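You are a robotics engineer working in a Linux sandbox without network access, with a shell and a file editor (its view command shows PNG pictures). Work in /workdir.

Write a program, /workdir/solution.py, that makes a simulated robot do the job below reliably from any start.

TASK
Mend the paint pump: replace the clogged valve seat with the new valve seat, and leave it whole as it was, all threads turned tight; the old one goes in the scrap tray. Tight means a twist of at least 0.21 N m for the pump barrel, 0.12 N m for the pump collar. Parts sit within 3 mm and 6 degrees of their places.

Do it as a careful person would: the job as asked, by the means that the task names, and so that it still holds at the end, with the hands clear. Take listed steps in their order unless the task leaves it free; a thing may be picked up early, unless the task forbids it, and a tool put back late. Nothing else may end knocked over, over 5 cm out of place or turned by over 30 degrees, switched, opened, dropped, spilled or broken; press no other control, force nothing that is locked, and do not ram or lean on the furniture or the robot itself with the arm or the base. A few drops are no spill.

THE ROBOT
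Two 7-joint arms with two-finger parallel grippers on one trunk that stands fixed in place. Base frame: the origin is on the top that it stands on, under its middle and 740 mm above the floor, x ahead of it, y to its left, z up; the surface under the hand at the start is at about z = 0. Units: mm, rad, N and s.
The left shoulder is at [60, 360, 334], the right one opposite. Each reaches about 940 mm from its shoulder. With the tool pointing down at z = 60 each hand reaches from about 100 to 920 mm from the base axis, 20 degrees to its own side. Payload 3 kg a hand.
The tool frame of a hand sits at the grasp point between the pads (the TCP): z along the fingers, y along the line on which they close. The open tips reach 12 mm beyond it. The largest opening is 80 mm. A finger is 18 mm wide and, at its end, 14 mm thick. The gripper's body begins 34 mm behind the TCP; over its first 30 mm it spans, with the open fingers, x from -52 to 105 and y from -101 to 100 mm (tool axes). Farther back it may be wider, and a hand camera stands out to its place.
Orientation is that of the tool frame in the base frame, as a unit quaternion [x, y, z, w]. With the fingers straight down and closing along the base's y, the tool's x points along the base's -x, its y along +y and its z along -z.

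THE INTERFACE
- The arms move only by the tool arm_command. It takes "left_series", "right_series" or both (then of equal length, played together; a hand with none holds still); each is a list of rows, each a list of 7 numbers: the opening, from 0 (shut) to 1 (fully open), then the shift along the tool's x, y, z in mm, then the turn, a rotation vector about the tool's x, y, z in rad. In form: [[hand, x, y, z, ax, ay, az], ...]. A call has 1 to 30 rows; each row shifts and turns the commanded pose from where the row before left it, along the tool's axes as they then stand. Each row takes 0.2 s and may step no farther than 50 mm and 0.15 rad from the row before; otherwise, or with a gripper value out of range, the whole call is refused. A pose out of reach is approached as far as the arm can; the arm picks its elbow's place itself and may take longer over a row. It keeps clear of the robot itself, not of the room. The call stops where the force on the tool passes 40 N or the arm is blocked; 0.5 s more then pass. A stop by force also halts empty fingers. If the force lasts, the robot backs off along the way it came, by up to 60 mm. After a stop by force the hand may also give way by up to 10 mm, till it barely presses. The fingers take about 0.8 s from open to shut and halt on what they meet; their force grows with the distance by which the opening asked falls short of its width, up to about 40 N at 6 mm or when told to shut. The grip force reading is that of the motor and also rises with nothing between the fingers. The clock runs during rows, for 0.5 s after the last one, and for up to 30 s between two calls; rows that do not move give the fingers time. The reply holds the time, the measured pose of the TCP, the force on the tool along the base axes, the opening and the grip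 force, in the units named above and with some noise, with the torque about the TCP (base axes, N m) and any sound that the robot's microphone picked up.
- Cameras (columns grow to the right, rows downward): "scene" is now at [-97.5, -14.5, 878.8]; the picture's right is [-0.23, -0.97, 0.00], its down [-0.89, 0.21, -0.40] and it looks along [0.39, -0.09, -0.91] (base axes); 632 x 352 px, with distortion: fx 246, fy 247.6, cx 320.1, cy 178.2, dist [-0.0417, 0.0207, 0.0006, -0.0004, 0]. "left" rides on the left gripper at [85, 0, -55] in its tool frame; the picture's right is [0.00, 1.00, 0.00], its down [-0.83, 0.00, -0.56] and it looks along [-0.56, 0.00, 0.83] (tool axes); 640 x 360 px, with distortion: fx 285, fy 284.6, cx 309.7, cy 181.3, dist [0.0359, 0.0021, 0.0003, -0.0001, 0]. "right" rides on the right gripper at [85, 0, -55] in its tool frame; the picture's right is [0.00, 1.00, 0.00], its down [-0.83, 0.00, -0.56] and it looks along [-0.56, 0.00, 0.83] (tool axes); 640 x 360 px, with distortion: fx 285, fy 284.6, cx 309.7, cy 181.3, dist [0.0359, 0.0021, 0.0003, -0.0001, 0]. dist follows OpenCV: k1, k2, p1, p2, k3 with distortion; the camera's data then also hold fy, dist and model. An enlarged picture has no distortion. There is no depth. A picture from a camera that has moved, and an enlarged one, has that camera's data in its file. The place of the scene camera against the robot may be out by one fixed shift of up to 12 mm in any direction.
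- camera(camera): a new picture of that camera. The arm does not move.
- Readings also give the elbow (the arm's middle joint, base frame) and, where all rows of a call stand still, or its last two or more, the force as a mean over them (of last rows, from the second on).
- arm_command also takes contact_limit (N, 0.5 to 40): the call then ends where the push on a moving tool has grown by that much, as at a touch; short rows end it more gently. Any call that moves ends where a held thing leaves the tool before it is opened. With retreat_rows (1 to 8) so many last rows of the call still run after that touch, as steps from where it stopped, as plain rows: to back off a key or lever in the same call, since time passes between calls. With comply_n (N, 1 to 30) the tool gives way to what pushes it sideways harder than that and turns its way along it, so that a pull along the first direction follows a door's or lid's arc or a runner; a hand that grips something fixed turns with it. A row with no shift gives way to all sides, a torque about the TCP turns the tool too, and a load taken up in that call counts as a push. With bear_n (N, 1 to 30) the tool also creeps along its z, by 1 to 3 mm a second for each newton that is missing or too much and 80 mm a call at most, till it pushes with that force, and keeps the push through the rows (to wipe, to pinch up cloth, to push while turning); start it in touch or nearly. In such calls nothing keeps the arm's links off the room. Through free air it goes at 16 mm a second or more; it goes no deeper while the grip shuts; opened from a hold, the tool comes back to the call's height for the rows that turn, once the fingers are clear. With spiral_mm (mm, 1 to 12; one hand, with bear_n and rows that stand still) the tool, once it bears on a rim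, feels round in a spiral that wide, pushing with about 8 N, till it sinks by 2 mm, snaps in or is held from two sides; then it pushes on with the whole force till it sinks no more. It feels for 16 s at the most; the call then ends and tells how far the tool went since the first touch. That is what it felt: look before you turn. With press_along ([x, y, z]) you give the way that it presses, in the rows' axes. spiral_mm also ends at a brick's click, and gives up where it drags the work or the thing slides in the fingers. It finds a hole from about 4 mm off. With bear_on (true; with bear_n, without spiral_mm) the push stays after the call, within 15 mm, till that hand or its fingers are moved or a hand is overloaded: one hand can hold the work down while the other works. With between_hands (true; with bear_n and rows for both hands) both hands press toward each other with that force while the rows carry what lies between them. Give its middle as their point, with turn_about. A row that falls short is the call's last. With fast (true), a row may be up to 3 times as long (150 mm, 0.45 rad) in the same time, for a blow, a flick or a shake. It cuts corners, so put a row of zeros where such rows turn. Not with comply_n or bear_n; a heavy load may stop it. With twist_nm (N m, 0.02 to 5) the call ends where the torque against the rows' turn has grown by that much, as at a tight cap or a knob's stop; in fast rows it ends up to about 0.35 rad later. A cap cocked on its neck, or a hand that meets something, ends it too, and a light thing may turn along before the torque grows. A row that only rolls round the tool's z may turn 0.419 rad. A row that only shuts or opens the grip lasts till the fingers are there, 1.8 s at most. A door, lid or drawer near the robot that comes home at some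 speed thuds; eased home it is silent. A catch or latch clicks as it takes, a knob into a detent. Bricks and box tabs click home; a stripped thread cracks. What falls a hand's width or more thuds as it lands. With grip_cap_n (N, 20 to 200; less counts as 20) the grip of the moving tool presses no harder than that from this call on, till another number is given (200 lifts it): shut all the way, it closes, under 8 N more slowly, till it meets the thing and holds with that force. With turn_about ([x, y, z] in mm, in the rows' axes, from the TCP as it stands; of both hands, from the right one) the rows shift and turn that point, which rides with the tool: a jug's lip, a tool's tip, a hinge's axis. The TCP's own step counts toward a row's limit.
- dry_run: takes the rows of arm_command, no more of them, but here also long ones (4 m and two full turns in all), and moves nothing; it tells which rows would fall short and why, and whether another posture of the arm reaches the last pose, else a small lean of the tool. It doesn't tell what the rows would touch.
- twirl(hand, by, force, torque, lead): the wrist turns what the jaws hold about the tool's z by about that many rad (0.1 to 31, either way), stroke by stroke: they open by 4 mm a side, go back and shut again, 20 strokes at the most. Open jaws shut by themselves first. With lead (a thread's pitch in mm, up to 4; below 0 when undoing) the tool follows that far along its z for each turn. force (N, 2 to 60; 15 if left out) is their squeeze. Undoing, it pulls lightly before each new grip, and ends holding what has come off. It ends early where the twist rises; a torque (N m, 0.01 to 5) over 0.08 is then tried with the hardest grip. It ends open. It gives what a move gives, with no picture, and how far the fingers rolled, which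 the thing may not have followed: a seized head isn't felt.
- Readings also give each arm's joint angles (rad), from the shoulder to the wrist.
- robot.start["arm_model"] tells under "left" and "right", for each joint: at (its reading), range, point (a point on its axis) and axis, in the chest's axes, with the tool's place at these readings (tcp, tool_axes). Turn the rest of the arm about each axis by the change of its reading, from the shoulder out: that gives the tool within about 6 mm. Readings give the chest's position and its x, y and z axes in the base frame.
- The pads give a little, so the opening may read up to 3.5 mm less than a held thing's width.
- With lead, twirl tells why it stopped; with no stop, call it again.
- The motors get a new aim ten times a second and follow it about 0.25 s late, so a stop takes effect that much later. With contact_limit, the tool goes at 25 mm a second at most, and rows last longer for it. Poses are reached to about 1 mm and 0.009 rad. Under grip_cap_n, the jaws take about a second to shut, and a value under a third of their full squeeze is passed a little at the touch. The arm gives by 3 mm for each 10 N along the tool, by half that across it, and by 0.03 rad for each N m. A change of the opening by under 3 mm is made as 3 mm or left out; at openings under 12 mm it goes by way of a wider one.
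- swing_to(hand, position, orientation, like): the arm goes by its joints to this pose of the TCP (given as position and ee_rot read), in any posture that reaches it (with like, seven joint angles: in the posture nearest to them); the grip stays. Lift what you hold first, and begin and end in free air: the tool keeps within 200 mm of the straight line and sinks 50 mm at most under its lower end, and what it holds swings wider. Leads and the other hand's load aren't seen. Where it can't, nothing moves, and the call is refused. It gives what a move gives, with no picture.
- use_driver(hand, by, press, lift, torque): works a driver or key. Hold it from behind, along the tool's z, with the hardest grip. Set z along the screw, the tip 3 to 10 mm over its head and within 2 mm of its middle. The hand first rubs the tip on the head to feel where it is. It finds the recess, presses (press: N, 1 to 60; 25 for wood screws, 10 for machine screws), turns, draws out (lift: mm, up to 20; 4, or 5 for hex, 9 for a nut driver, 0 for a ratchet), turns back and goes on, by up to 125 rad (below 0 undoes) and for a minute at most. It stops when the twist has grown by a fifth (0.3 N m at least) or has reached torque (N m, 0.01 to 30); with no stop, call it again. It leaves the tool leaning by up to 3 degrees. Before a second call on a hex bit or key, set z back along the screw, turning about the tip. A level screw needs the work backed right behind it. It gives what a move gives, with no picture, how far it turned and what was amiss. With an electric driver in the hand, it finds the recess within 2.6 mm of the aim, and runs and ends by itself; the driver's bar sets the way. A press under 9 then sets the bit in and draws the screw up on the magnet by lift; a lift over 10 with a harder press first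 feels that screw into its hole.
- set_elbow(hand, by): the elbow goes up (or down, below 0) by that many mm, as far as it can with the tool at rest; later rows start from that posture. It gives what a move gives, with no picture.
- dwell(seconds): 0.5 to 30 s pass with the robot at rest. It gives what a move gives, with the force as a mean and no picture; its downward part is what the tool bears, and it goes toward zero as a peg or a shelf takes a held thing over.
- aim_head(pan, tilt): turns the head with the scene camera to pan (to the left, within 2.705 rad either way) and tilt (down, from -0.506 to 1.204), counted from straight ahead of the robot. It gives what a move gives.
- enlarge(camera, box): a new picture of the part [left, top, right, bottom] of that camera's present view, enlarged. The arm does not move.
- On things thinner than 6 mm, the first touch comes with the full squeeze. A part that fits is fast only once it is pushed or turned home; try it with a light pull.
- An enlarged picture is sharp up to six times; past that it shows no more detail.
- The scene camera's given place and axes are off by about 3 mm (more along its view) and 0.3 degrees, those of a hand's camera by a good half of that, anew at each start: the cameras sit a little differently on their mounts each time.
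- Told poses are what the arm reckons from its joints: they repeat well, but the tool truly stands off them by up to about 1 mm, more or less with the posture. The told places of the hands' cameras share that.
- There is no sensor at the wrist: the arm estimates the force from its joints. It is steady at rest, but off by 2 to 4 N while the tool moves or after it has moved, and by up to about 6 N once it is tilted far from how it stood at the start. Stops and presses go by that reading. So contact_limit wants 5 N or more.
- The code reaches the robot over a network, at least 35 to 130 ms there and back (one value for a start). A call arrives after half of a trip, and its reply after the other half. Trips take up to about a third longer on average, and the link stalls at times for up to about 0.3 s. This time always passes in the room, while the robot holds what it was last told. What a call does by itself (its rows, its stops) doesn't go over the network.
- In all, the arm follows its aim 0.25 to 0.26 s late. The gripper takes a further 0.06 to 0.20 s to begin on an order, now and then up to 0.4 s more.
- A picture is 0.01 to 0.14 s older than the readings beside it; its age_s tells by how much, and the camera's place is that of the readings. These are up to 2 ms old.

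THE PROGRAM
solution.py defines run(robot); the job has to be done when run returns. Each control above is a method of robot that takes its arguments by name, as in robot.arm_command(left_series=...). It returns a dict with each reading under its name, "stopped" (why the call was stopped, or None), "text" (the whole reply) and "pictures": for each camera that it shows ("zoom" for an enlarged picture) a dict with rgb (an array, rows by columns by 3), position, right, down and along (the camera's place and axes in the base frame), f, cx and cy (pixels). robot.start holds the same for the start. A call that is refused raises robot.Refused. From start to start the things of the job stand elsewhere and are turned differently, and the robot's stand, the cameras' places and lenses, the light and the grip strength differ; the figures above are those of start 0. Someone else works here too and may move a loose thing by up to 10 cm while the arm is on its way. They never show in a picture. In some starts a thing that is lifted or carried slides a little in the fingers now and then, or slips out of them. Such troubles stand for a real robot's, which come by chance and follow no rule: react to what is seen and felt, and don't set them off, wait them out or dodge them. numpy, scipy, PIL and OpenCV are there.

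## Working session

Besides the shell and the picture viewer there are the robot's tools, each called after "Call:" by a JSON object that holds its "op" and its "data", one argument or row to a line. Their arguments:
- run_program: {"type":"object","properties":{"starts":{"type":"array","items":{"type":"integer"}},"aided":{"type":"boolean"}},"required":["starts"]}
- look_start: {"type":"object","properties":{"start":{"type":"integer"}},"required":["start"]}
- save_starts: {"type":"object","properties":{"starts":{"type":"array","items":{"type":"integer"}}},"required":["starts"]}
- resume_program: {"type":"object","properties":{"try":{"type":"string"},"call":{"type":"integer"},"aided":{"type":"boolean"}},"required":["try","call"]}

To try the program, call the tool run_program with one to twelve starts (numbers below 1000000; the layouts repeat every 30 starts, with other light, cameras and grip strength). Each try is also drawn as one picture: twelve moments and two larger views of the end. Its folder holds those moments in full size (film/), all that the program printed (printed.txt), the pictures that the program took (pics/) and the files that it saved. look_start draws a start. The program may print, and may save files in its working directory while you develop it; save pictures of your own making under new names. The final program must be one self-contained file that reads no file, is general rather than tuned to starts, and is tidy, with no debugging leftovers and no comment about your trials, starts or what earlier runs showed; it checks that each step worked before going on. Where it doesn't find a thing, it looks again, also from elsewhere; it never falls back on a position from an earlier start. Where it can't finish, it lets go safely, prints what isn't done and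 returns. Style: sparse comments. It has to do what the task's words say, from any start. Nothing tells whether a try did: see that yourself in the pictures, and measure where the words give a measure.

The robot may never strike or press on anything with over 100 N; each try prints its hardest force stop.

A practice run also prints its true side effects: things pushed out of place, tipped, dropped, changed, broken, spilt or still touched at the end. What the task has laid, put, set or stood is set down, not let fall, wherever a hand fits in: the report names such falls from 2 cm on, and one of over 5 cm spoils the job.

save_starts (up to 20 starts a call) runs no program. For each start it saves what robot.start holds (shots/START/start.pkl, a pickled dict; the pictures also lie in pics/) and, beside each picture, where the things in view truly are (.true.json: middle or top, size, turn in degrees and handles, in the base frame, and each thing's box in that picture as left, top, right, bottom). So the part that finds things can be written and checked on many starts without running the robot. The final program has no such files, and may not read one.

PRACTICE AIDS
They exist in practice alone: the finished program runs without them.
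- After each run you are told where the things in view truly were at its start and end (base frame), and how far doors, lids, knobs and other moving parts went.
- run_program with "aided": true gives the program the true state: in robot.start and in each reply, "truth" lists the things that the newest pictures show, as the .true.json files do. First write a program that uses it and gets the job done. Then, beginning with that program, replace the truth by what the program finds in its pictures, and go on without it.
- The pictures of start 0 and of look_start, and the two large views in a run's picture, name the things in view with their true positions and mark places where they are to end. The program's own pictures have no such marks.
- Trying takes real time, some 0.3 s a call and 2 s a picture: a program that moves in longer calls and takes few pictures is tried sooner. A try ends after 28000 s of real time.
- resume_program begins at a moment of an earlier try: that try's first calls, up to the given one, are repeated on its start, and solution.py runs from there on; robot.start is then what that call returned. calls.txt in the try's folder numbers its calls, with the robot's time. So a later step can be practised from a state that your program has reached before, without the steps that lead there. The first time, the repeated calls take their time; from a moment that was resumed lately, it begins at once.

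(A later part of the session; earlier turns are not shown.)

```bash
cd /workdir && cat dev/p1_geo.py dev/p0_log.py dev/p2_shape.py dev/p3_vis.py
```

```text
"""Mend the paint pump: swap the clogged valve seat for the new one.

The barrel comes off with collar, plunger and head still on it. The small parts wait on the
tub's lid while the seat is changed. Lengths are in mm, angles in rad, in the base frame.
"""
from contextlib import suppress
from itertools import islice, product

import cv2
import numpy as np
from scipy.spatial.transform import Rotation

UP = np.array([0.0, 0.0, 1.0])
LEVEL = np.eye(3)
TAU = 2 * np.pi


class Failed(Exception):
    """A step did not work."""


def norm(v):
    return float(np.linalg.norm(v))


def unit(v):
    return np.asarray(v, float) / norm(v)


def wrap(angle):
    return (angle + np.pi) % TAU - np.pi


def bearing(v):
    return float(np.arctan2(v[1], v[0]))


def toward(angle):
    return np.array([np.cos(angle), np.sin(angle), 0.0])


def at_height(p, z):
    return np.array([p[0], p[1], z], float)


def turn(vector):
    angle = norm(vector)
    if angle < 1e-12:
        return LEVEL
    x, y, z = np.asarray(vector) / angle
    k = np.array([[0, -z, y], [z, 0, -x], [-y, x, 0]])
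    return LEVEL + np.sin(angle) * k + (1 - np.cos(angle)) * k @ k


def turn_vector(rotation):
    return Rotation.from_matrix(rotation).as_rotvec()


def lean(axes):
    return float(np.arccos(np.clip(axes[2, 2], -1, 1)))


def grid(*ranges):
    return np.stack(np.meshgrid(*(np.arange(*r) for r in ranges)), -1).reshape(-1, len(ranges))


def disc(radius, step):
    points = step * grid(*[(-int(radius / step), int(radius / step) + 1)] * 2, (0.0, 1))
    return points[np.linalg.norm(points, axis=1) <= radius]


def ring(count):
    return np.array([toward(a) for a in np.arange(count) * TAU / count])


def tool_down(side, tilt=0.0):
    """Tool axes for a hand that leans toward the bearing `side`, its camera on top."""
    return turn(UP * side) @ np.diag([-1.0, 1.0, -1.0]) @ turn([0, tilt, 0])


import pickle, time
np.set_printoptions(precision=2, suppress=True, linewidth=200)
class Log:
    def __init__(s): s.shots=[]; s.tag=''; s.T={}; s.t=0; s.job=None
    def __call__(s,*a):
        with open('log.txt','a') as f: print(f'{s.t:6.1f}',*a,file=f)
    def note(s,r):
        s.t=r.get('time_s',s.t)
        for o in r.get('truth') or []: s.T[o['name']]=o
    def step(s,a,r,n,opt):
        s.note(r)
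        extra=[l[:140] for l in r['text'].split('\n') if not l.startswith(('left_','right_','chest','head pan','time_s','left joints','right joints'))]
        s(f"    . {a.name[0]} n={n} p={a.p.round(1)} s={np.degrees(a.pose[3:]).round(1)} w={a.width} f={a.force} tz={a.torque[2]} q3={a.joints[2]:.2f}",opt or '',extra or '')
    def shot(s,cam,r):
        s.note(r); p=dict(r['pictures']['zoom']); p['png']=cv2.imencode('.jpg',p.pop('rgb'),[1,97])[1]
        d=dict(tag=s.tag,cam=cam,pic=p,truth=r.get('truth'),t=s.t,read={k:v for k,v in r.items() if k.startswith(cam)})
        s.shots.append(1)
        with open('shots.pkl','ab') as f: pickle.dump(d,f)
        s(f'    shot {len(s.shots)-1} {cam} {s.tag}')
    def truth(s,*names):
        return [(n,s.T[n]['centre'],s.T[n].get('yaw'),s.T[n].get('tilt')) for n in names if n in s.T and 'centre' in s.T[n]]
    def part(s,p):
        return s.truth({'old seat':'clogged valve seat','new seat':'valve seat','barrel':'pump barrel'}.get(p.name) or {'poppet':'steel poppet','cage':'poppet cage'}.get(p.name,p.name))
    def where(s):
        import traceback,sys
        return [f'{f.name}:{f.lineno}' for f in traceback.extract_tb(sys.exc_info()[2])][1:]
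LOG=Log()


class Solid:
    """A turned shape, from closed (radius, height) profiles that run upward on the outside."""
    GRAIN = 4

    def __init__(self, *profiles):
        self.profiles = [np.array(p, float) for p in profiles]
        self.radius, self.height = np.vstack(self.profiles).max(0)
        size = (np.array([self.height, self.radius]) * self.GRAIN + 6).astype(int)
        body = np.zeros(size, np.uint8)
        for p in self.profiles:
            cv2.fillPoly(body, [np.round((p + [0, 0.5]) * self.GRAIN).astype(np.int32)], 1)
        self.body = cv2.erode(body, np.ones((3, 3), np.uint8)) > 0
        rims = []
        for r, z in np.unique(np.vstack(self.profiles), axis=0):
            a = np.linspace(0, TAU, int(min(5 * r, 100 + r)), endpoint=False)
            c, s = np.cos(a), np.sin(a)
            rims.append(np.c_[r * c, r * s, z + 0 * a, -s, c, 0 * a])
        self.rims = np.vstack(rims)

    def carrying(self, other, height):
        return Solid(*self.profiles, *(p + [0, height] for p in other.profiles))

    def hides(self, points, eye):
        rays = eye - points
        far = np.linalg.norm(rays, axis=1)[:, None]
        rays = rays / far
        span = np.hypot(self.radius, self.height / 2)
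        middle = ((UP * self.height / 2 - points) * rays).sum(1)[:, None]
        first, last = np.clip(middle - span, 0.6, far), np.clip(middle + span, 0.6, far)
        p = points[:, None] + rays[:, None] * (first + np.linspace(0, 1, 44) ** 1.6 * (last - first))[..., None]
        rows = np.clip((p[..., 2] + 0.5) * self.GRAIN + 0.5, 0, self.body.shape[0] - 1).astype(int)
        cols = np.minimum(np.hypot(p[..., 0], p[..., 1]) * self.GRAIN + 0.5, self.body.shape[1] - 1)
        return self.body[rows, cols.astype(int)].any(1)

    def outline(self, eye):
        """Points and directions of the rims and flanks that show from `eye`, in the shape's axes."""
        lines = [self.rims]
        for p in self.profiles:
            for (r0, z0), (r1, z1) in zip(p, p[1:]):
                if z1 - z0 < 2:
                    continue
                c = (r0 + (r1 - r0) / (z1 - z0) * (eye[2] - z0)) / max(norm(eye[:2]), 1e-6)
                t = np.linspace(0.1, 0.9, int(min(z1 - z0, 40)))[:, None]
                for side in (1, -1) if abs(c) < 1 else ():
                    out = toward(bearing(eye) + side * np.arccos(c))
                    a, b = out * r0 + UP * z0, out * r1 + UP * z1
                    lines.append(np.c_[a + t * (b - a), np.tile(unit(b - a), (len(t), 1))])
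        lines = np.vstack(lines)
        lines = lines[~self.hides(lines[:, :3], eye)]
        return lines[:, :3], lines[:, 3:]


def beyond(sides):
    """Signed distance from a box, given the distances past each pair of its faces."""
    return np.linalg.norm(np.maximum(sides, 0), axis=-1) + np.minimum(sides.max(-1), 0)


class Body:
    """A turned shape at a place."""

    def __init__(self, solid, foot, axes=LEVEL):
        self.solid, self.foot, self.axes = solid, np.array(foot, float), axes

    def at(self, height):
        return self.foot + self.axes[:, 2] * height

    def middle(self):
        return self.at(self.solid.height / 2)

    def upright(self):
        return lean(self.axes) < 0.4

    def moved(self, shift, tilt=(0, 0, 0), pivot=0.0):
        axes = turn(tilt) @ self.axes
        return Body(self.solid, self.at(pivot) + shift - axes[:, 2] * pivot, axes)

    def skin(self):
        return self.solid.rims[::4, :3] @ self.axes.T + self.foot

    def hides(self, points, eye):
        return self.solid.hides((points - self.foot) @ self.axes, (eye - self.foot) @ self.axes)

    def gap(self, points):
        p = (points - self.foot) @ self.axes
        r, z = np.hypot(p[:, 0], p[:, 1]), p[:, 2]
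        return np.min([beyond(np.c_[r - q[:, 0].max(), np.maximum(z - q[:, 1].max(), q[:, 1].min() - z)])
                       for q in self.solid.profiles], 0)


def resting(solid, pivot, point, tilt, heading):
    """A body that lies on `point` with the height `pivot` of its axis over it, its top tilted toward `heading`."""
    axes = turn(UP * heading) @ turn([0, tilt, 0])
    lowest = (np.vstack(solid.profiles) @ [-np.sin(tilt), np.cos(tilt)]).min()
    return Body(solid, at_height(point - axes[:, 2] * pivot, point[2] - lowest), axes)


class Slab:
    """A box, from its extents along its own axes."""

    def __init__(self, extents, origin=np.zeros(3), axes=LEVEL):
        self.extents, self.origin, self.axes = np.array(extents, float), origin, axes
        self.middle, self.half = origin + axes @ self.extents.mean(1), np.ptp(self.extents, axis=1) / 2

    def gap(self, points):
        return beyond(np.abs((points - self.middle) @ self.axes) - self.half)

    def hides(self, points, eye):
        start, rays = (points - self.middle) @ self.axes, (eye - points) @ self.axes + 1e-9
        a, b = (-self.half - start) / rays, (self.half - start) / rays
        return np.maximum(np.minimum(a, b).max(1), 0) < np.minimum(np.maximum(a, b).min(1), 1)

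    def skin(self, step):
        lines = [np.linspace(-1, 1, int(np.ceil(2 * h / step)) + 1) for h in self.half]
        grid = np.stack(np.meshgrid(*lines), -1).reshape(-1, 3)
        return self.middle + grid[np.abs(grid).max(1) == 1] * self.half @ self.axes.T


class Balls:
    def __init__(self, centres, radii):
        self.centres, self.radii = centres, radii

    def gap(self, points):
        return (np.linalg.norm(points[:, None] - self.centres, axis=2) - self.radii).min(1)


def drum(radius, low, high):
    return [(0, low), (radius, low), (radius, high), (0, high)]


LID, BOSS, NECK, TRAY_FLOOR = 124.0, 132.0, 144.0, 4.0
PITCH, THREAD, SUNK = 3.0, 9.5, 98.0
TUB = Solid([(0, 106), (78.7, 106), (78.7, 123.3), (0, 124)],
            [(0, 124), (22.8, 124), (21.9, 132), (0, 132)],
            [(8.5, 132), (15.4, 132), (15.4, 142.2), (13.2, 144), (8.5, 144)])
POT = Solid(drum(77, 0, 106))
SEAT = Solid([(5.5, 0), (7.2, 0), (8.1, 1), (8.1, 8), (12.4, 8), (12.4, 11), (9.2, 11), (9.2, 19), (8.3, 20),
              (5.5, 20)])
POPPET = Solid([(0, 0), (4.1, 0), (5.2, 1), (5.2, 6), (7.7, 6), (7.7, 16), (6, 18), (0, 18)])
CAGE = Solid([(0, 23), (9.7, 23), (9.7, 0), (12.45, 0), (12.45, 25.5), (11.1, 27), (0, 27)],
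             [(0, 27), (6.9, 27), (6.9, 33), (5.35, 35), (0, 35)])
SPRING = Solid([(8.3, 0), (10, 0), (10, 30), (8.3, 30)])
BARREL = Solid([(0, 12), (15.5, 12), (15.5, 0), (19.4, 0), (19.4, 82), (0, 82)], drum(21.9, 82, 98))
HEAD = Solid(drum(15, 0, 24), drum(18, 24, 28))
BASE = Solid(drum(100, 0, 420))
STAND = [Body(Solid(drum(55, 0, 85)), np.zeros(3)), Slab([(-110, 75), (-29, 29), (85, 112)])]
BOUNDS = [Body(Solid(drum(36, 112, 800)), np.zeros(3)), Slab([(-900, 2000), (-2000, 2000), (-100, 0)]),
          Slab([(790, 2000), (-2000, 2000), (0, 2000)])]


# hue, its spread, least saturation
YELLOW, BROWN, BLUE, TEAL, RED = (51, 14, 0.5), (31, 14, 0.42), (222, 20, 0.35), (180, 22, 0.33), (356, 16, 0.35)


class View:
    """An enlarged picture; `mount` corrects the camera's told place and axes, in its own axes."""

    def __init__(self, picture, mount=np.zeros(6), balance=np.ones(3)):
        self.rgb, self.balance = np.asarray(picture['rgb'], np.float32), balance
        self.f, self.centre = picture['f'], np.array([picture['cx'], picture['cy']])
        self.told = np.array(picture['position'], float)
        u, _, vt = np.linalg.svd(np.array([picture[k] for k in ('right', 'down', 'along')], float).T)
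        self.told_axes = u @ vt
        self.size = np.array(self.rgb.shape[1::-1])
        self.soft = cv2.GaussianBlur(np.sqrt(self.rgb + 12), (0, 0), 1.0)
        self.fields, self.blockers = {}, []
        self.remount(mount)

    def remount(self, mount):
        self.eye = self.told + self.told_axes @ mount[:3]
        self.axes = self.told_axes @ turn(mount[3:])
        return self

    def project(self, points):
        p = (points - self.eye) @ self.axes
        return self.centre + self.f * p[..., :2] / np.maximum(p[..., 2:], 1.0)

    def on_level(self, pixels, z):
        xy = (np.asarray(pixels, float) - self.centre) / self.f
        rays = np.concatenate([xy, np.ones_like(xy[..., :1])], -1) @ self.axes.T
        return self.eye + rays * (z - self.eye[2]) / np.minimum(rays[..., 2:], -1e-3)

    def scale(self, point):
        return self.f / max((point - self.eye) @ self.axes[:, 2], 1.0)

    def shows(self, pixels, margin=2):
        return ((pixels > margin) & (pixels < self.size - 1 - margin)).all(-1)

    def mask(self, colour):
        hue, spread, least = colour
        rgb = cv2.GaussianBlur(self.rgb, (0, 0), 0.7) * np.float32(self.balance / 255)
        h, s, v = cv2.split(cv2.cvtColor(rgb, cv2.COLOR_RGB2HSV))
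        return ((np.abs((h - hue + 180) % 360 - 180) < spread) & (s > least) & (v > 0.08)).astype(np.float32)

    def contrast(self, size):
        """Mask of what is much lighter or darker than the `size` pixels round it."""
        light = self.rgb.mean(2)
        around = cv2.medianBlur(light.astype(np.uint8), 2 * int(np.clip(size / 2, 3, 60)) + 1)
        odd = np.abs(np.log((cv2.GaussianBlur(light, (0, 0), 0.7) + 10) / (around + 10.0))) > 0.2
        return cv2.GaussianBlur(np.float32(odd), (0, 0), size / 30) > 0.3

    def sample(self, image, points):
        return pick(image, self.project(points))

    def field(self, blur):
        """Direction of the edges as a doubled angle, of length near 1 on a clear edge."""
        blur = max(1.0, 2 ** (round(2 * np.log2(blur)) / 2))
        if blur not in self.fields:
            image = cv2.GaussianBlur(self.soft, (0, 0), 0.6 * blur)
            gx, gy = cv2.Sobel(image, -1, 1, 0), cv2.Sobel(image, -1, 0, 1)
            xx, yy, xy = (gx * gx).sum(2), (gy * gy).sum(2), (gx * gy).sum(2)
            floor = 6 * np.median(xx + yy) + 0.6 / blur ** 2
            self.fields[blur] = np.dstack([xx - yy, 2 * xy]) / (xx + yy + floor)[..., None]
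        return self.fields[blur]

    def sees(self, points, but=None):
        seen = self.shows(self.project(points)) & ((points - self.eye) @ self.axes[:, 2] > 5)
        for blocker in self.blockers:
            if getattr(blocker, 'solid', self) is not but:
                seen &= ~blocker.hides(points, self.eye)
        return seen

    def trace(self, body):
        """The visible outline: points in the body's axes, their pixels and the normals there."""
        local, along = body.solid.outline((self.eye - body.foot) @ body.axes)
        points = local @ body.axes.T + body.foot
        pixels = self.project(points)
        d = self.project(points + 0.05 * along @ body.axes.T) - pixels
        normals = d[:, ::-1] * [1, -1] / (np.linalg.norm(d, axis=1)[:, None] + 1e-9)
        keep = self.sees(points, body.solid)
        return local[keep], pixels[keep], normals[keep]

    def match(self, body, shifts=np.zeros((1, 3)), slack=0.0):
        """How well the outline lies on edges (at most 1), for each shift of the body."""
        local, _, normals = self.trace(body)
        if len(local) < 20:
            return np.zeros(len(shifts))
        every = 1 + len(local) * len(shifts) // 250000
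        points = (local @ body.axes.T + body.foot)[::every]
        blur = slack * self.scale(points.mean(0))
        return self.agreement(self.project(points + shifts[:, None]), normals[::every], blur).mean(1)

    def agreement(self, pixels, normals, blur):
        x, y = np.moveaxis(normals, -1, 0)
        return (pick(self.field(max(1.0, blur)), pixels) * np.stack([x * x - y * y, 2 * x * y], -1)).sum(-1)

    def edges(self, pixels, normals, reach):
        """Offset of the nearest clear edge along each normal, and how far it can be trusted."""
        t = np.arange(-np.ceil(reach) - 2, np.ceil(reach) + 2.1, 0.5)
        along = normals[:, ::-1] * [1, -1]
        line = pixels[:, None] + normals[:, None] * t[:, None]
        line = sum(pick(self.soft, line + k * along[:, None]) for k in (-1.5, 0, 1.5)) / 3
        rise = np.linalg.norm(line[:, 4:] - line[:, :-4], axis=2)
        t = t[2:-2]
        peak = (rise[:, 1:-1] >= rise[:, :-2]) & (rise[:, 1:-1] > rise[:, 2:])
        merit = peak * np.sqrt(rise[:, 1:-1]) * np.exp(-(t[1:-1] / reach) ** 2)
        i, k = np.arange(len(pixels)), merit.argmax(1) + 1
        a, b, c = rise[i, k - 1], rise[i, k], rise[i, k + 1]
        offset = t[k] + 0.25 * np.clip((c - a) / np.maximum(2 * b - a - c, 1e-6), -1, 1)
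        return offset, peak.any(1) * b ** 2 / (b ** 2 + 0.5 ** 2)


def pick(image, pixels):
    flat = pixels.reshape(-1, 2).astype(np.float32)
    padded = np.pad(flat, ((0, -len(flat) % 256), (0, 0))).reshape(-1, 256, 2)
    values = cv2.remap(image, padded, None, cv2.INTER_LINEAR)
    return values.reshape(-1, *image.shape[2:])[:len(flat)].reshape(pixels.shape[:-1] + image.shape[2:])


def fit(scene, spread, reaches=(1.2, 0.8, 0.5, 0.35, 0.35)):
    """Find the x, near 0 within `spread`, that lays the outlines on the edges.

    scene(x) yields pairs of a view and a body.
    """
    spread = np.array(spread, float)
    x = np.zeros(len(spread))
    for reach in reaches:
        traces, gaps, trust = [], [], []
        for view, body in scene(x):
            local, pixels, normals = view.trace(body)
            traces.append((local, pixels, normals))
            if len(local):
                span = np.clip(reach * view.scale(body.at(local[:, 2].mean())), 1.5, 14)
                offset, weight = view.edges(pixels, normals, span)
                gaps.append(offset)
                trust.append(np.c_[weight, np.full(len(local), 0.35 * span)])
        if not gaps:
            break
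        gaps, (weight, width) = np.concatenate(gaps), np.vstack(trust).T
        slope = np.array([np.concatenate([
            ((view.project(local @ body.axes.T + body.foot) - pixels) * normals).sum(1)
            for (view, body), (local, pixels, normals) in zip(scene(x + d), traces)])
            for d in np.diag(spread) * 0.01]).T * 100
        step = np.zeros(len(x))
        for k in range(6):
            w = 0.3 * weight / width ** 2 / (1 + ((gaps - slope @ step) / (width * (1 + (k < 2)))) ** 2) ** 2
            step = np.linalg.solve(slope.T * w @ slope + np.eye(len(x)), slope.T * w @ gaps - x / spread)
        x = x + step * spread
    return x


def place(view, body, radius):
    """The body at its best level shift within `radius`, and how well it matches there."""
    while radius > 0.8:
        step = max(0.35, radius / 14)
        shifts = disc(radius, step)
        body = body.moved(shifts[view.match(body, shifts, slack=0.6 * step).argmax()])
        radius = 2 * step
    body = body.moved([*fit(lambda x: [(view, body.moved([*x, 0]))], [1, 1], (0.7, 0.45, 0.35)), 0])
    return body, view.match(body)[0]


def on_axis(view, body, rises, play):
    """The body at the best of the rises along its axis, with `play` to the sides, and how well it matches."""
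    body = body.moved(UP * rises[view.match(body, rises[:, None] * UP, 0.5).argmax()])

    def posed(x):
        return body.moved(x[:3], [*x[3:], 0])

    body = posed(fit(lambda x: [(view, posed(x))], [play, play, 2, play / 20, play / 20]))
    return body, view.match(body)[0]


class Camera:
    def __init__(self, robot, name):
        self.robot, self.name, self.frame = robot, name, None
        self.mount, self.balance = np.zeros(6), np.ones(3)

    def take_frame(self, origin=np.zeros(3), axes=LEVEL):
        """A plain picture tells where points, given from this origin in these axes, fall in the view."""
        picture = dict(self.robot.camera(camera=self.name)['pictures'][self.name])
        picture['position'] = np.array(picture['position']) - origin
        for key in ('position', 'right', 'down', 'along'):
            picture[key] = np.array(picture[key]) @ axes
        self.frame = View(picture)

    def enlarge(self, point, radius):
        size = self.frame.size
        half = size * np.clip(radius * self.frame.scale(point) / size[1], 1 / 12, 0.5)
        middle = np.clip(self.frame.project(point), half, size - half)
        reply = self.robot.enlarge(camera=self.name, box=[int(round(v)) for v in (*(middle - half), *(middle + half))])
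        LOG.shot(self.name, reply)  # debug
        return View(reply['pictures']['zoom'], self.mount, self.balance)

    def set_white(self, views, tub):
        """Take the colour cast from the grey lid."""
        points = tub.at(LID) + disc(72, 4)
        grey = np.median(np.vstack([view.sample(view.rgb, points)[view.sees(points)] for view in views]), 0) + 1
        self.balance = grey.mean() / grey
        LOG('white', self.name, self.balance)  # debug
        for view in views:
            view.balance = self.balance
```

```bash
cd /workdir && cat dev/p4_arm.py dev/p5_find.py
```

```text
HAND = np.vstack([Slab([(-24, 24), (-101, 101), (-100, -34)]).skin(16),
                  Slab([(-52, -28), (-16, 16), (-87, -46)]).skin(14),
                  Slab([(-11, 11), (-22, 22), (-15, 15)], np.array([93, 0, -69]), turn([0, -0.6, 0])).skin(14),
                  Slab([(28, 82), (-12, 12), (-97, -75)]).skin(20)])


def fingers(width, origin=np.zeros(3), axes=LEVEL):
    return [Slab([x, sorted(side * (width / 2 + np.array(y))), z], origin, axes) for side in (1, -1)
            for x, y, z in (((-9, 9), (0, 14), (-12, 12)), ((-10, 10), (4, 28), (-34, -12)))]


def pose_at(p, side, tilt=0.0):
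    return np.array([*p[:3], side, tilt], float)


def shifted(pose, shift):
    return pose_at(pose[:3] + shift, *pose[3:])


def backed(pose, distance):
    return shifted(pose, -distance * tool_down(*pose[3:])[:, 2])


class Arm:
    """One arm. A pose is the tool's place, the side its hand leans to, and its tilt."""

    def __init__(self, robot, name):
        self.robot, self.name = robot, name
        model, chest = robot.start['arm_model'][name], np.array(robot.start['chest position'])
        self.zero, self.limits = np.array(model['at']), np.array(model['range'])
        self.pivots, self.lines = np.array(model['point']) + chest, [unit(a) for a in model['axis']]
        self.tcp, self.tool = np.array(model['tcp']) + chest, np.array(model['tool_axes']).T
        self.base = at_height(self.pivots[0], 0)
        outward = np.sign(self.base[1])
        self.rest = pose_at(self.base + [240, 270 * outward, 450], outward * np.pi / 4)
        self.at_rest = self.links(self.solve(self.rest), True)
        self.opening, self.load, self.held_width = 1.0, np.zeros((0, 3)), 0.0
        self.calm, self.offset = True, np.zeros(3)
        self.read(robot.start)
        self.camera = Camera(robot, name)
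        self.camera.take_frame(self.p, self.axes)

    def read(self, reply):
        def get(key):
            return np.array(reply[f'{self.name}_{key}'], float)
        self.axes = Rotation.from_quat(get('ee_rot')).as_matrix()
        self.p = get('position') + self.axes @ self.offset
        self.joints, self.width = get('joint angles'), float(get('grip_width'))
        self.force, self.torque = get('force'), get('ft_torque')
        side = bearing(self.axes[:, 1]) - np.pi / 2
        self.pose = pose_at(self.p, side, np.arctan2(-self.axes[:, 2] @ toward(side), -self.axes[2, 2]))
        return reply

    def chain(self, joints):
        axes, shift, pivots, lines = LEVEL, np.zeros(3), [], []
        for pivot, line, angle in zip(self.pivots, self.lines, joints - self.zero):
            pivots.append(axes @ pivot + shift)
            lines.append(axes @ line)
            axes = axes @ turn(line * angle)
            shift = pivots[-1] - axes @ pivot
        return axes @ self.tcp + shift, axes @ self.tool, np.array(pivots), np.array(lines)

    def solve(self, pose, seed=None, margin=0.1):
        """Joint angles for a pose, with the elbow up, or None."""
        middle, half = self.limits.mean(1), np.ptp(self.limits, axis=1) / 2
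        if seed is None:
            sense, out = np.sign(self.lines[0][2]), bearing(pose[:3] - self.base)
            seed = [sense * out, 0.2, 0, 2.3, 0, 0.7, wrap(sense * (out - pose[3]) - middle[6]) + middle[6]]
        q, goal = np.array(seed, float), tool_down(*pose[3:])
        for _ in range(25):
            p, axes, pivots, lines = self.chain(q)
            miss = np.r_[(pose[:3] - p) / 300, turn_vector(goal @ axes.T)]
            if norm(miss) < 2e-3:
                return q if (np.abs(q - middle) < half - margin).all() and q[3] > 0.9 else None
            slope = np.vstack([np.cross(lines, p - pivots).T / 300, lines.T])
            ease = -0.1 * ((q - middle) / half) ** 5 - 0.3 * q * (np.arange(7) == 2)
            step = ease + slope.T @ np.linalg.solve(slope @ slope.T + 1e-4 * np.eye(6), miss - slope @ ease)
            q += step * min(1, 0.5 / np.abs(step).max())
        return None

    def links(self, joints, with_hand=False):
        p, axes, pivots, lines = self.chain(joints)
        balls = [(0, 0, -130, 52), (-50, 0, -140, 45), (0, 0, -170, 52), (0, 0, -212, 52)]
        if with_hand:
            balls += [(0, -60, -50, 70), (0, 60, -50, 70), (70, 0, -65, 55), (0, 0, -10, 45)]
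        wrist, balls = pivots[5], np.array(balls, float)
        others = [wrist, wrist + 55 * lines[5], wrist - 55 * lines[5]]
        others += [wrist + (pivots[3] - wrist) * k for k in (0.2, 0.4, 0.6, 0.8)]
        return Balls(np.vstack([balls[:, :3] @ axes.T + p, others]), np.r_[balls[:, 3], 60, 52, 52, [68] * 4])

    def hull(self, width):
        return np.vstack([HAND, *(f.skin(12) for f in fingers(width))])

    def gap(self, pose, joints, hull, obstacles):
        links = self.links(joints)
        points = np.vstack([hull @ tool_down(*pose[3:]).T + pose[:3], links.centres])
        radii = np.r_[np.zeros(len(hull)), links.radii]
        return min((o.gap(points) - radii).min() for o in obstacles)

    def room(self, poses, hull, obstacles, margin=0.15):
        """Least clearance over poses that follow one another; very low if one is out of reach."""
        least, joints = np.inf, None
        for pose in poses:
            joints = self.solve(pose, joints, margin)
            if joints is None:
                return -1000.0
            least = min(least, self.gap(pose, joints, hull, obstacles))
            if least < 0:
                break
        return least

    def sweep(self, a, b):
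        """Poses from a to b, swinging round the arm's base."""
        ends = np.array([[norm((p[:3] - self.base)[:2]), bearing(p[:3] - self.base), *p[2:]] for p in (a, b)])
        change = np.abs(ends[1] - ends[0])
        length = norm(change[:3] * [1, ends[:, 0].max(), 1])
        count = int(np.ceil(max(length / 35, norm(change[3:]) / 0.13, 1e-9)))
        return [pose_at(self.base + r * toward(angle) + UP * z, side, tilt)
                for r, angle, z, side, tilt in np.linspace(*ends, count + 1)[1:]]

    def detours(self, start, goal):
        yield []
        for z in range(int(max(start[2], goal[2])) + 20, 470, 45):
            yield [shifted(p, UP * (z - p[2])) for p in (start, goal)]
        chance = np.random.default_rng(0)
        for _ in range(60):
            ups = [shifted(p, UP * chance.uniform(0, max(340 - p[2], 0))) for p in (start, goal)]
            out = np.mean([bearing(p[:3] - self.base) for p in ups]) + chance.normal(0, 0.4)
            hub = self.base + toward(out) * chance.uniform(330, 600) + UP * chance.uniform(300, 480)
            yield [ups[0], pose_at(hub, (start[3] + goal[3]) / 2), ups[1]]

    def route(self, goal, obstacles):
        end = self.solve(goal)
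        if end is None:
            return None
        hull, start = np.vstack([self.hull(self.width), self.load]), self.pose
        ends = [(p, min(self.gap(p, q, hull, obstacles), 7) - 2) for p, q in ((start, self.joints), (goal, end))]
        sense = np.sign(self.lines[0][2])
        side = start[3] + sense * (end[0] - self.joints[0] - end[6] + self.joints[6])
        goal = pose_at(goal, side + wrap(goal[3] - side), goal[4])
        for stops in self.detours(start, goal):
            stops = [start, *stops, goal]
            path, joints = [p for a, b in zip(stops, stops[1:]) for p in self.sweep(a, b)], self.joints
            for pose in path:
                joints = self.solve(pose, joints, margin=0.03)
                need = min(15, *(gap + 0.1 * norm((pose - p)[:2]) for p, gap in ends))
                if joints is None or self.gap(pose, joints, hull, obstacles) < need:
                    break
            else:
                return path
        return None

    def command(self, rows, **options):
        series = [[self.opening, *map(float, row)] for row in rows]
        reply = self.read(self.robot.arm_command(**{self.name + '_series': series}, **options))
        LOG.step(self, reply, len(rows), options)  # debug
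        self.calm = False
        self.check_grip()
        return reply

    def pause(self):
        if not self.calm:
            self.read(self.robot.dwell(seconds=0.5))
            self.calm = True
            self.check_grip()

    def check_grip(self):
        if self.width < self.held_width - 3:
            self.held_width = 0.0
            raise Failed(f'a part slipped from the {self.name} hand')

    def move(self, *poses, step=40.0, **options):
        """Go through the poses in straight lines; True if the arm was stopped on the way."""
        ahead = [(pose[:3] - axes @ self.offset, axes) for pose in poses for axes in [tool_down(*pose[3:])]]
        for _ in range(len(ahead) + 20):
            p, axes, rows = self.p - self.axes @ self.offset, self.axes, []
            while ahead and len(rows) < 30:
                shift, spin = ahead[0][0] - p, turn_vector(axes.T @ ahead[0][1])
                count = np.ceil(max(norm(shift) / step, norm(spin) / 0.145, 1e-9) - 1e-6)
                if count <= 1:
                    count, ahead = 1, ahead[1:]
                rows.append(np.r_[shift @ axes, spin] / count)
                p, axes = p + shift / count, axes @ turn(spin / count)
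            if self.command(rows, **options)['stopped']:
                return True
            if not ahead:
                break
        return False

    def go(self, *poses, step=40.0):
        if self.move(*poses, step=step) or norm(self.p - poses[-1][:3]) > 12:
            raise Failed(f'the {self.name} arm was held up')

    def nudge(self, shift, step=4.0, **options):
        """Shift the tool without turning it; True if it was stopped on the way."""
        count = int(np.clip(np.ceil(norm(shift) / step), 1, 30))
        return bool(self.command([np.r_[shift @ self.axes / count, 0, 0, 0]] * count, **options)['stopped'])

    def settle(self, pose, within=0.4, point=np.zeros(3)):
        """Bring a point of the tool to where the pose has it."""
        axes = tool_down(*pose[3:])
        for k in range(6):
            self.pause()
            miss = pose[:3] - self.p + (axes - self.axes) @ point
            if norm(miss) > 4 or norm(turn_vector(self.axes.T @ axes)) > 0.013 + 0.002 * k:
                self.go(pose, step=15)
            elif norm(miss * [1, 1, 0.5]) > within + 0.04 * k:
                self.nudge(0.75 * miss)
            else:
                break

    def travel(self, goal, obstacles):
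        """False, with no move, if there is no clear way."""
        path = self.route(goal, obstacles)
        if path:
            self.go(*path)
            self.settle(goal, 2.5)
        return bool(path)

    def open(self, width):
        self.opening, self.load, self.held_width = min(1.0, width / 80), self.load[:0], 0.0
        self.command([np.zeros(6)])

    def shut(self):
        self.opening = 0.0
        self.command([np.zeros(6)])
        return self.width

    def look(self, point, radius):
        """An enlarged picture round a point."""
        self.pause()
        view = self.camera.enlarge((point - self.p) @ self.axes + self.offset, radius)
        view.blockers = fingers(self.width - 2, self.p, self.axes)
        return view

    def centre_fingers(self):
        """Put the tool's point on the plane about which the open fingers look alike."""
        view = self.look(self.p + 5 * self.axes[:, 2], 45)
        y, z = np.meshgrid(np.arange(3, 17, 0.2) + self.width / 2, np.arange(-2.0, 11))
        face, light = np.dstack([np.full_like(y, 9), y, z]), view.soft.mean(2)

        def symmetry(shift):
            a, b = (np.diff(view.sample(light, self.p + (face * [1, k, 1] + shift) @ self.axes.T)) for k in (1, -1))
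            return (a * b).sum() / (norm(a) * norm(b) + 1e-9)

        shift = max(grid((0, 1), (-3, 3, 0.05), (0, 1)), key=symmetry)
        LOG('fingers', self.name, shift[1], symmetry(shift))  # debug
        if symmetry(shift) > 0.6:
            self.offset, self.p = self.offset + shift, self.p + self.axes @ shift

def climb(score, x, steps, rounds=4):
    """Coordinate search with halving steps."""
    x, best = np.array(x, float), score(x)
    for k in range(rounds):
        for move in np.tile(np.kron(np.diag(steps), [[1], [-1]]), (2, 1)) / 2 ** k:
            while (value := score(x + move)) > best:
                x, best = x + move, value
    return x, best


def find_tub(view):
    """A dark lid with spots of paint, on a light table."""
    light = cv2.GaussianBlur(view.rgb.mean(2), (0, 0), 1.0)
    spots, rim = grid((100, 680, 5), (-480, 480, 5), (0.0, 1)), ring(20)
    dark = (light < 0.58 * np.median(view.sample(light, spots))) * (1 - view.mask(RED))
    inside, outside = (view.sample(dark, spots[:, None] + rim * r + UP * LID).mean(1) for r in (66, 92))
    paint = cv2.dilate(view.mask(TEAL), np.ones((5, 5)))
    paint = view.sample(paint, spots[:, None] + np.vstack([rim * 30, rim * 45, rim * 60]) + UP * LID).max(1)
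    score = inside - outside + 0.3 * paint
    return spots[score.argmax()] if score.max() > 0.7 else None


def leaflet_slabs(origin, heading):
    axes = turn(UP * heading)
    return [Slab([(-4, 8), (-212, 212), (0, 308)], origin, axes @ turn([0, 0.53, 0])),
            Slab([(0, 200), (-212, 212), (0, 12)], origin, axes),
            Slab([(100, 200), (-212, 212), (0, 190)], origin, axes)]


def find_leaflet(view):
    """The middle of the leaning sheet's lower edge and the way it faces away from the robot."""
    corners = np.array([(0, -210, 0), (0, 210, 0), (155, 210, 264), (155, -210, 264)], float)
    ways = np.roll(corners, -1, 0) - corners
    along = np.repeat(ways, 16, 0)
    edge = np.repeat(corners, 16, 0) + along * np.tile(np.linspace(0.04, 0.96, 16), 4)[:, None]
    inside = corners[0] + grid((0.06, 1, 0.11), (0.06, 1, 0.147)) @ ways[:2]
    blue = view.rgb[..., 2] / (view.rgb.sum(2) + 10)
    white = cv2.GaussianBlur(blue * (view.rgb.mean(2) > 0.6 * np.median(view.rgb)), (0, 0), 2)
    table = np.median(view.sample(white, disc(200, 20) + [300, 0, 0]))
    white = np.clip((white - table) / 0.02, 0, 1) * np.clip(view.rgb.mean(2) / np.percentile(view.rgb, 75), 0, 1) ** 2

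    def scores(origins, heading, blur):
        axes, origins = turn(UP * heading), origins[:, None]
        pixels = view.project(edge @ axes.T + origins)
        d = view.project((edge + 0.01 * along) @ axes.T + origins) - pixels
        normals = d[..., ::-1] * [1, -1] / np.linalg.norm(d, axis=-1, keepdims=True)
        return view.agreement(pixels, normals, blur).mean(1) + view.sample(white, inside @ axes.T + origins).mean(1)

    spots = grid((200, 680, 8), (-450, 450, 8), (0, 1))
    tries = [(s.max(), [*spots[s.argmax(), :2], heading])
             for heading in np.arange(-0.6, 0.61, 0.05) for s in [scores(spots, heading, 3)]]
    x, score = max((climb(lambda x: scores(at_height(x, 0)[None], x[2], 1.4)[0], x, [4, 4, 0.02])
                    for _, x in sorted(tries)[-4:]), key=lambda t: t[1])
    return (at_height(x, 0), x[2]) if score > 0.7 else None


def tray_slab(origin, heading, extents=((-65, 65), (-50, 50), (0, 28))):
    return Slab(extents, at_height(origin, 0), turn(UP * heading))


def find_tray(view):
    red = view.mask(RED)
    spots = grid((40, 700, 4), (-520, 520, 4), (0, 1))
    near = view.sample(cv2.blur(red, (15, 15)), spots + UP * 20)
    if near.max() < 0.8:
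        return None
    spots = spots[near > 0.5]
    middle = np.median(spots, 0)
    spots = disc(140, 2.5) + middle
    spots = spots[view.sees(spots + UP * 14)]
    vote = view.sample(red, spots) - 0.5

    def score(x):
        return vote @ tray_slab(x, x[2]).hides(spots, view.eye)

    first = max(([*middle[:2], heading] for heading in np.arange(0, np.pi, 0.15)), key=score)
    x, best = climb(score, first, [6, 6, 0.1])
    return (at_height(x, 0), x[2]) if best > 350 else None


def peak_bearing(votes, share):
    """The middle of the highest peak in votes that go once round."""
    bearings = np.arange(len(votes)) * TAU / len(votes)
    near = np.abs(wrap(bearings - bearings[votes.argmax()])) < 0.35
    return bearing(near * np.maximum(votes - share * votes.max(), 0) @ ring(len(votes)))


def nozzle_heading(views, head):
    points = head.at(19) + ring(628)[:, None] * np.arange(26, 47, 2.0)[:, None]
    votes = 0
    for view in views:
        open_to_view = ~head.hides(points.reshape(-1, 3), view.eye).reshape(points.shape[:2])
        votes += (view.sample(view.mask(TEAL), points) * open_to_view).mean(1) / len(views)
    return peak_bearing(votes, 0.7) if votes.max() > 0.4 else None


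def lid_paint(view, tub):
    """By bearing and radius: 1 where the lid shows paint, -1 where it shows none, 0 where it is hidden."""
    points = tub.at(LID) + ring(360)[:, None] * np.arange(30, 75, 2.0)[:, None]
    return (2 * view.sample(view.mask(TEAL), points) - 1) * view.sees(points.reshape(-1, 3)).reshape(360, -1)


def lid_turn(painted, seen):
    votes = np.array([(np.roll(painted, k, 0) * seen).sum() for k in range(360)])
    return peak_bearing(votes, 0.5) if votes.max() > 10 else None
```

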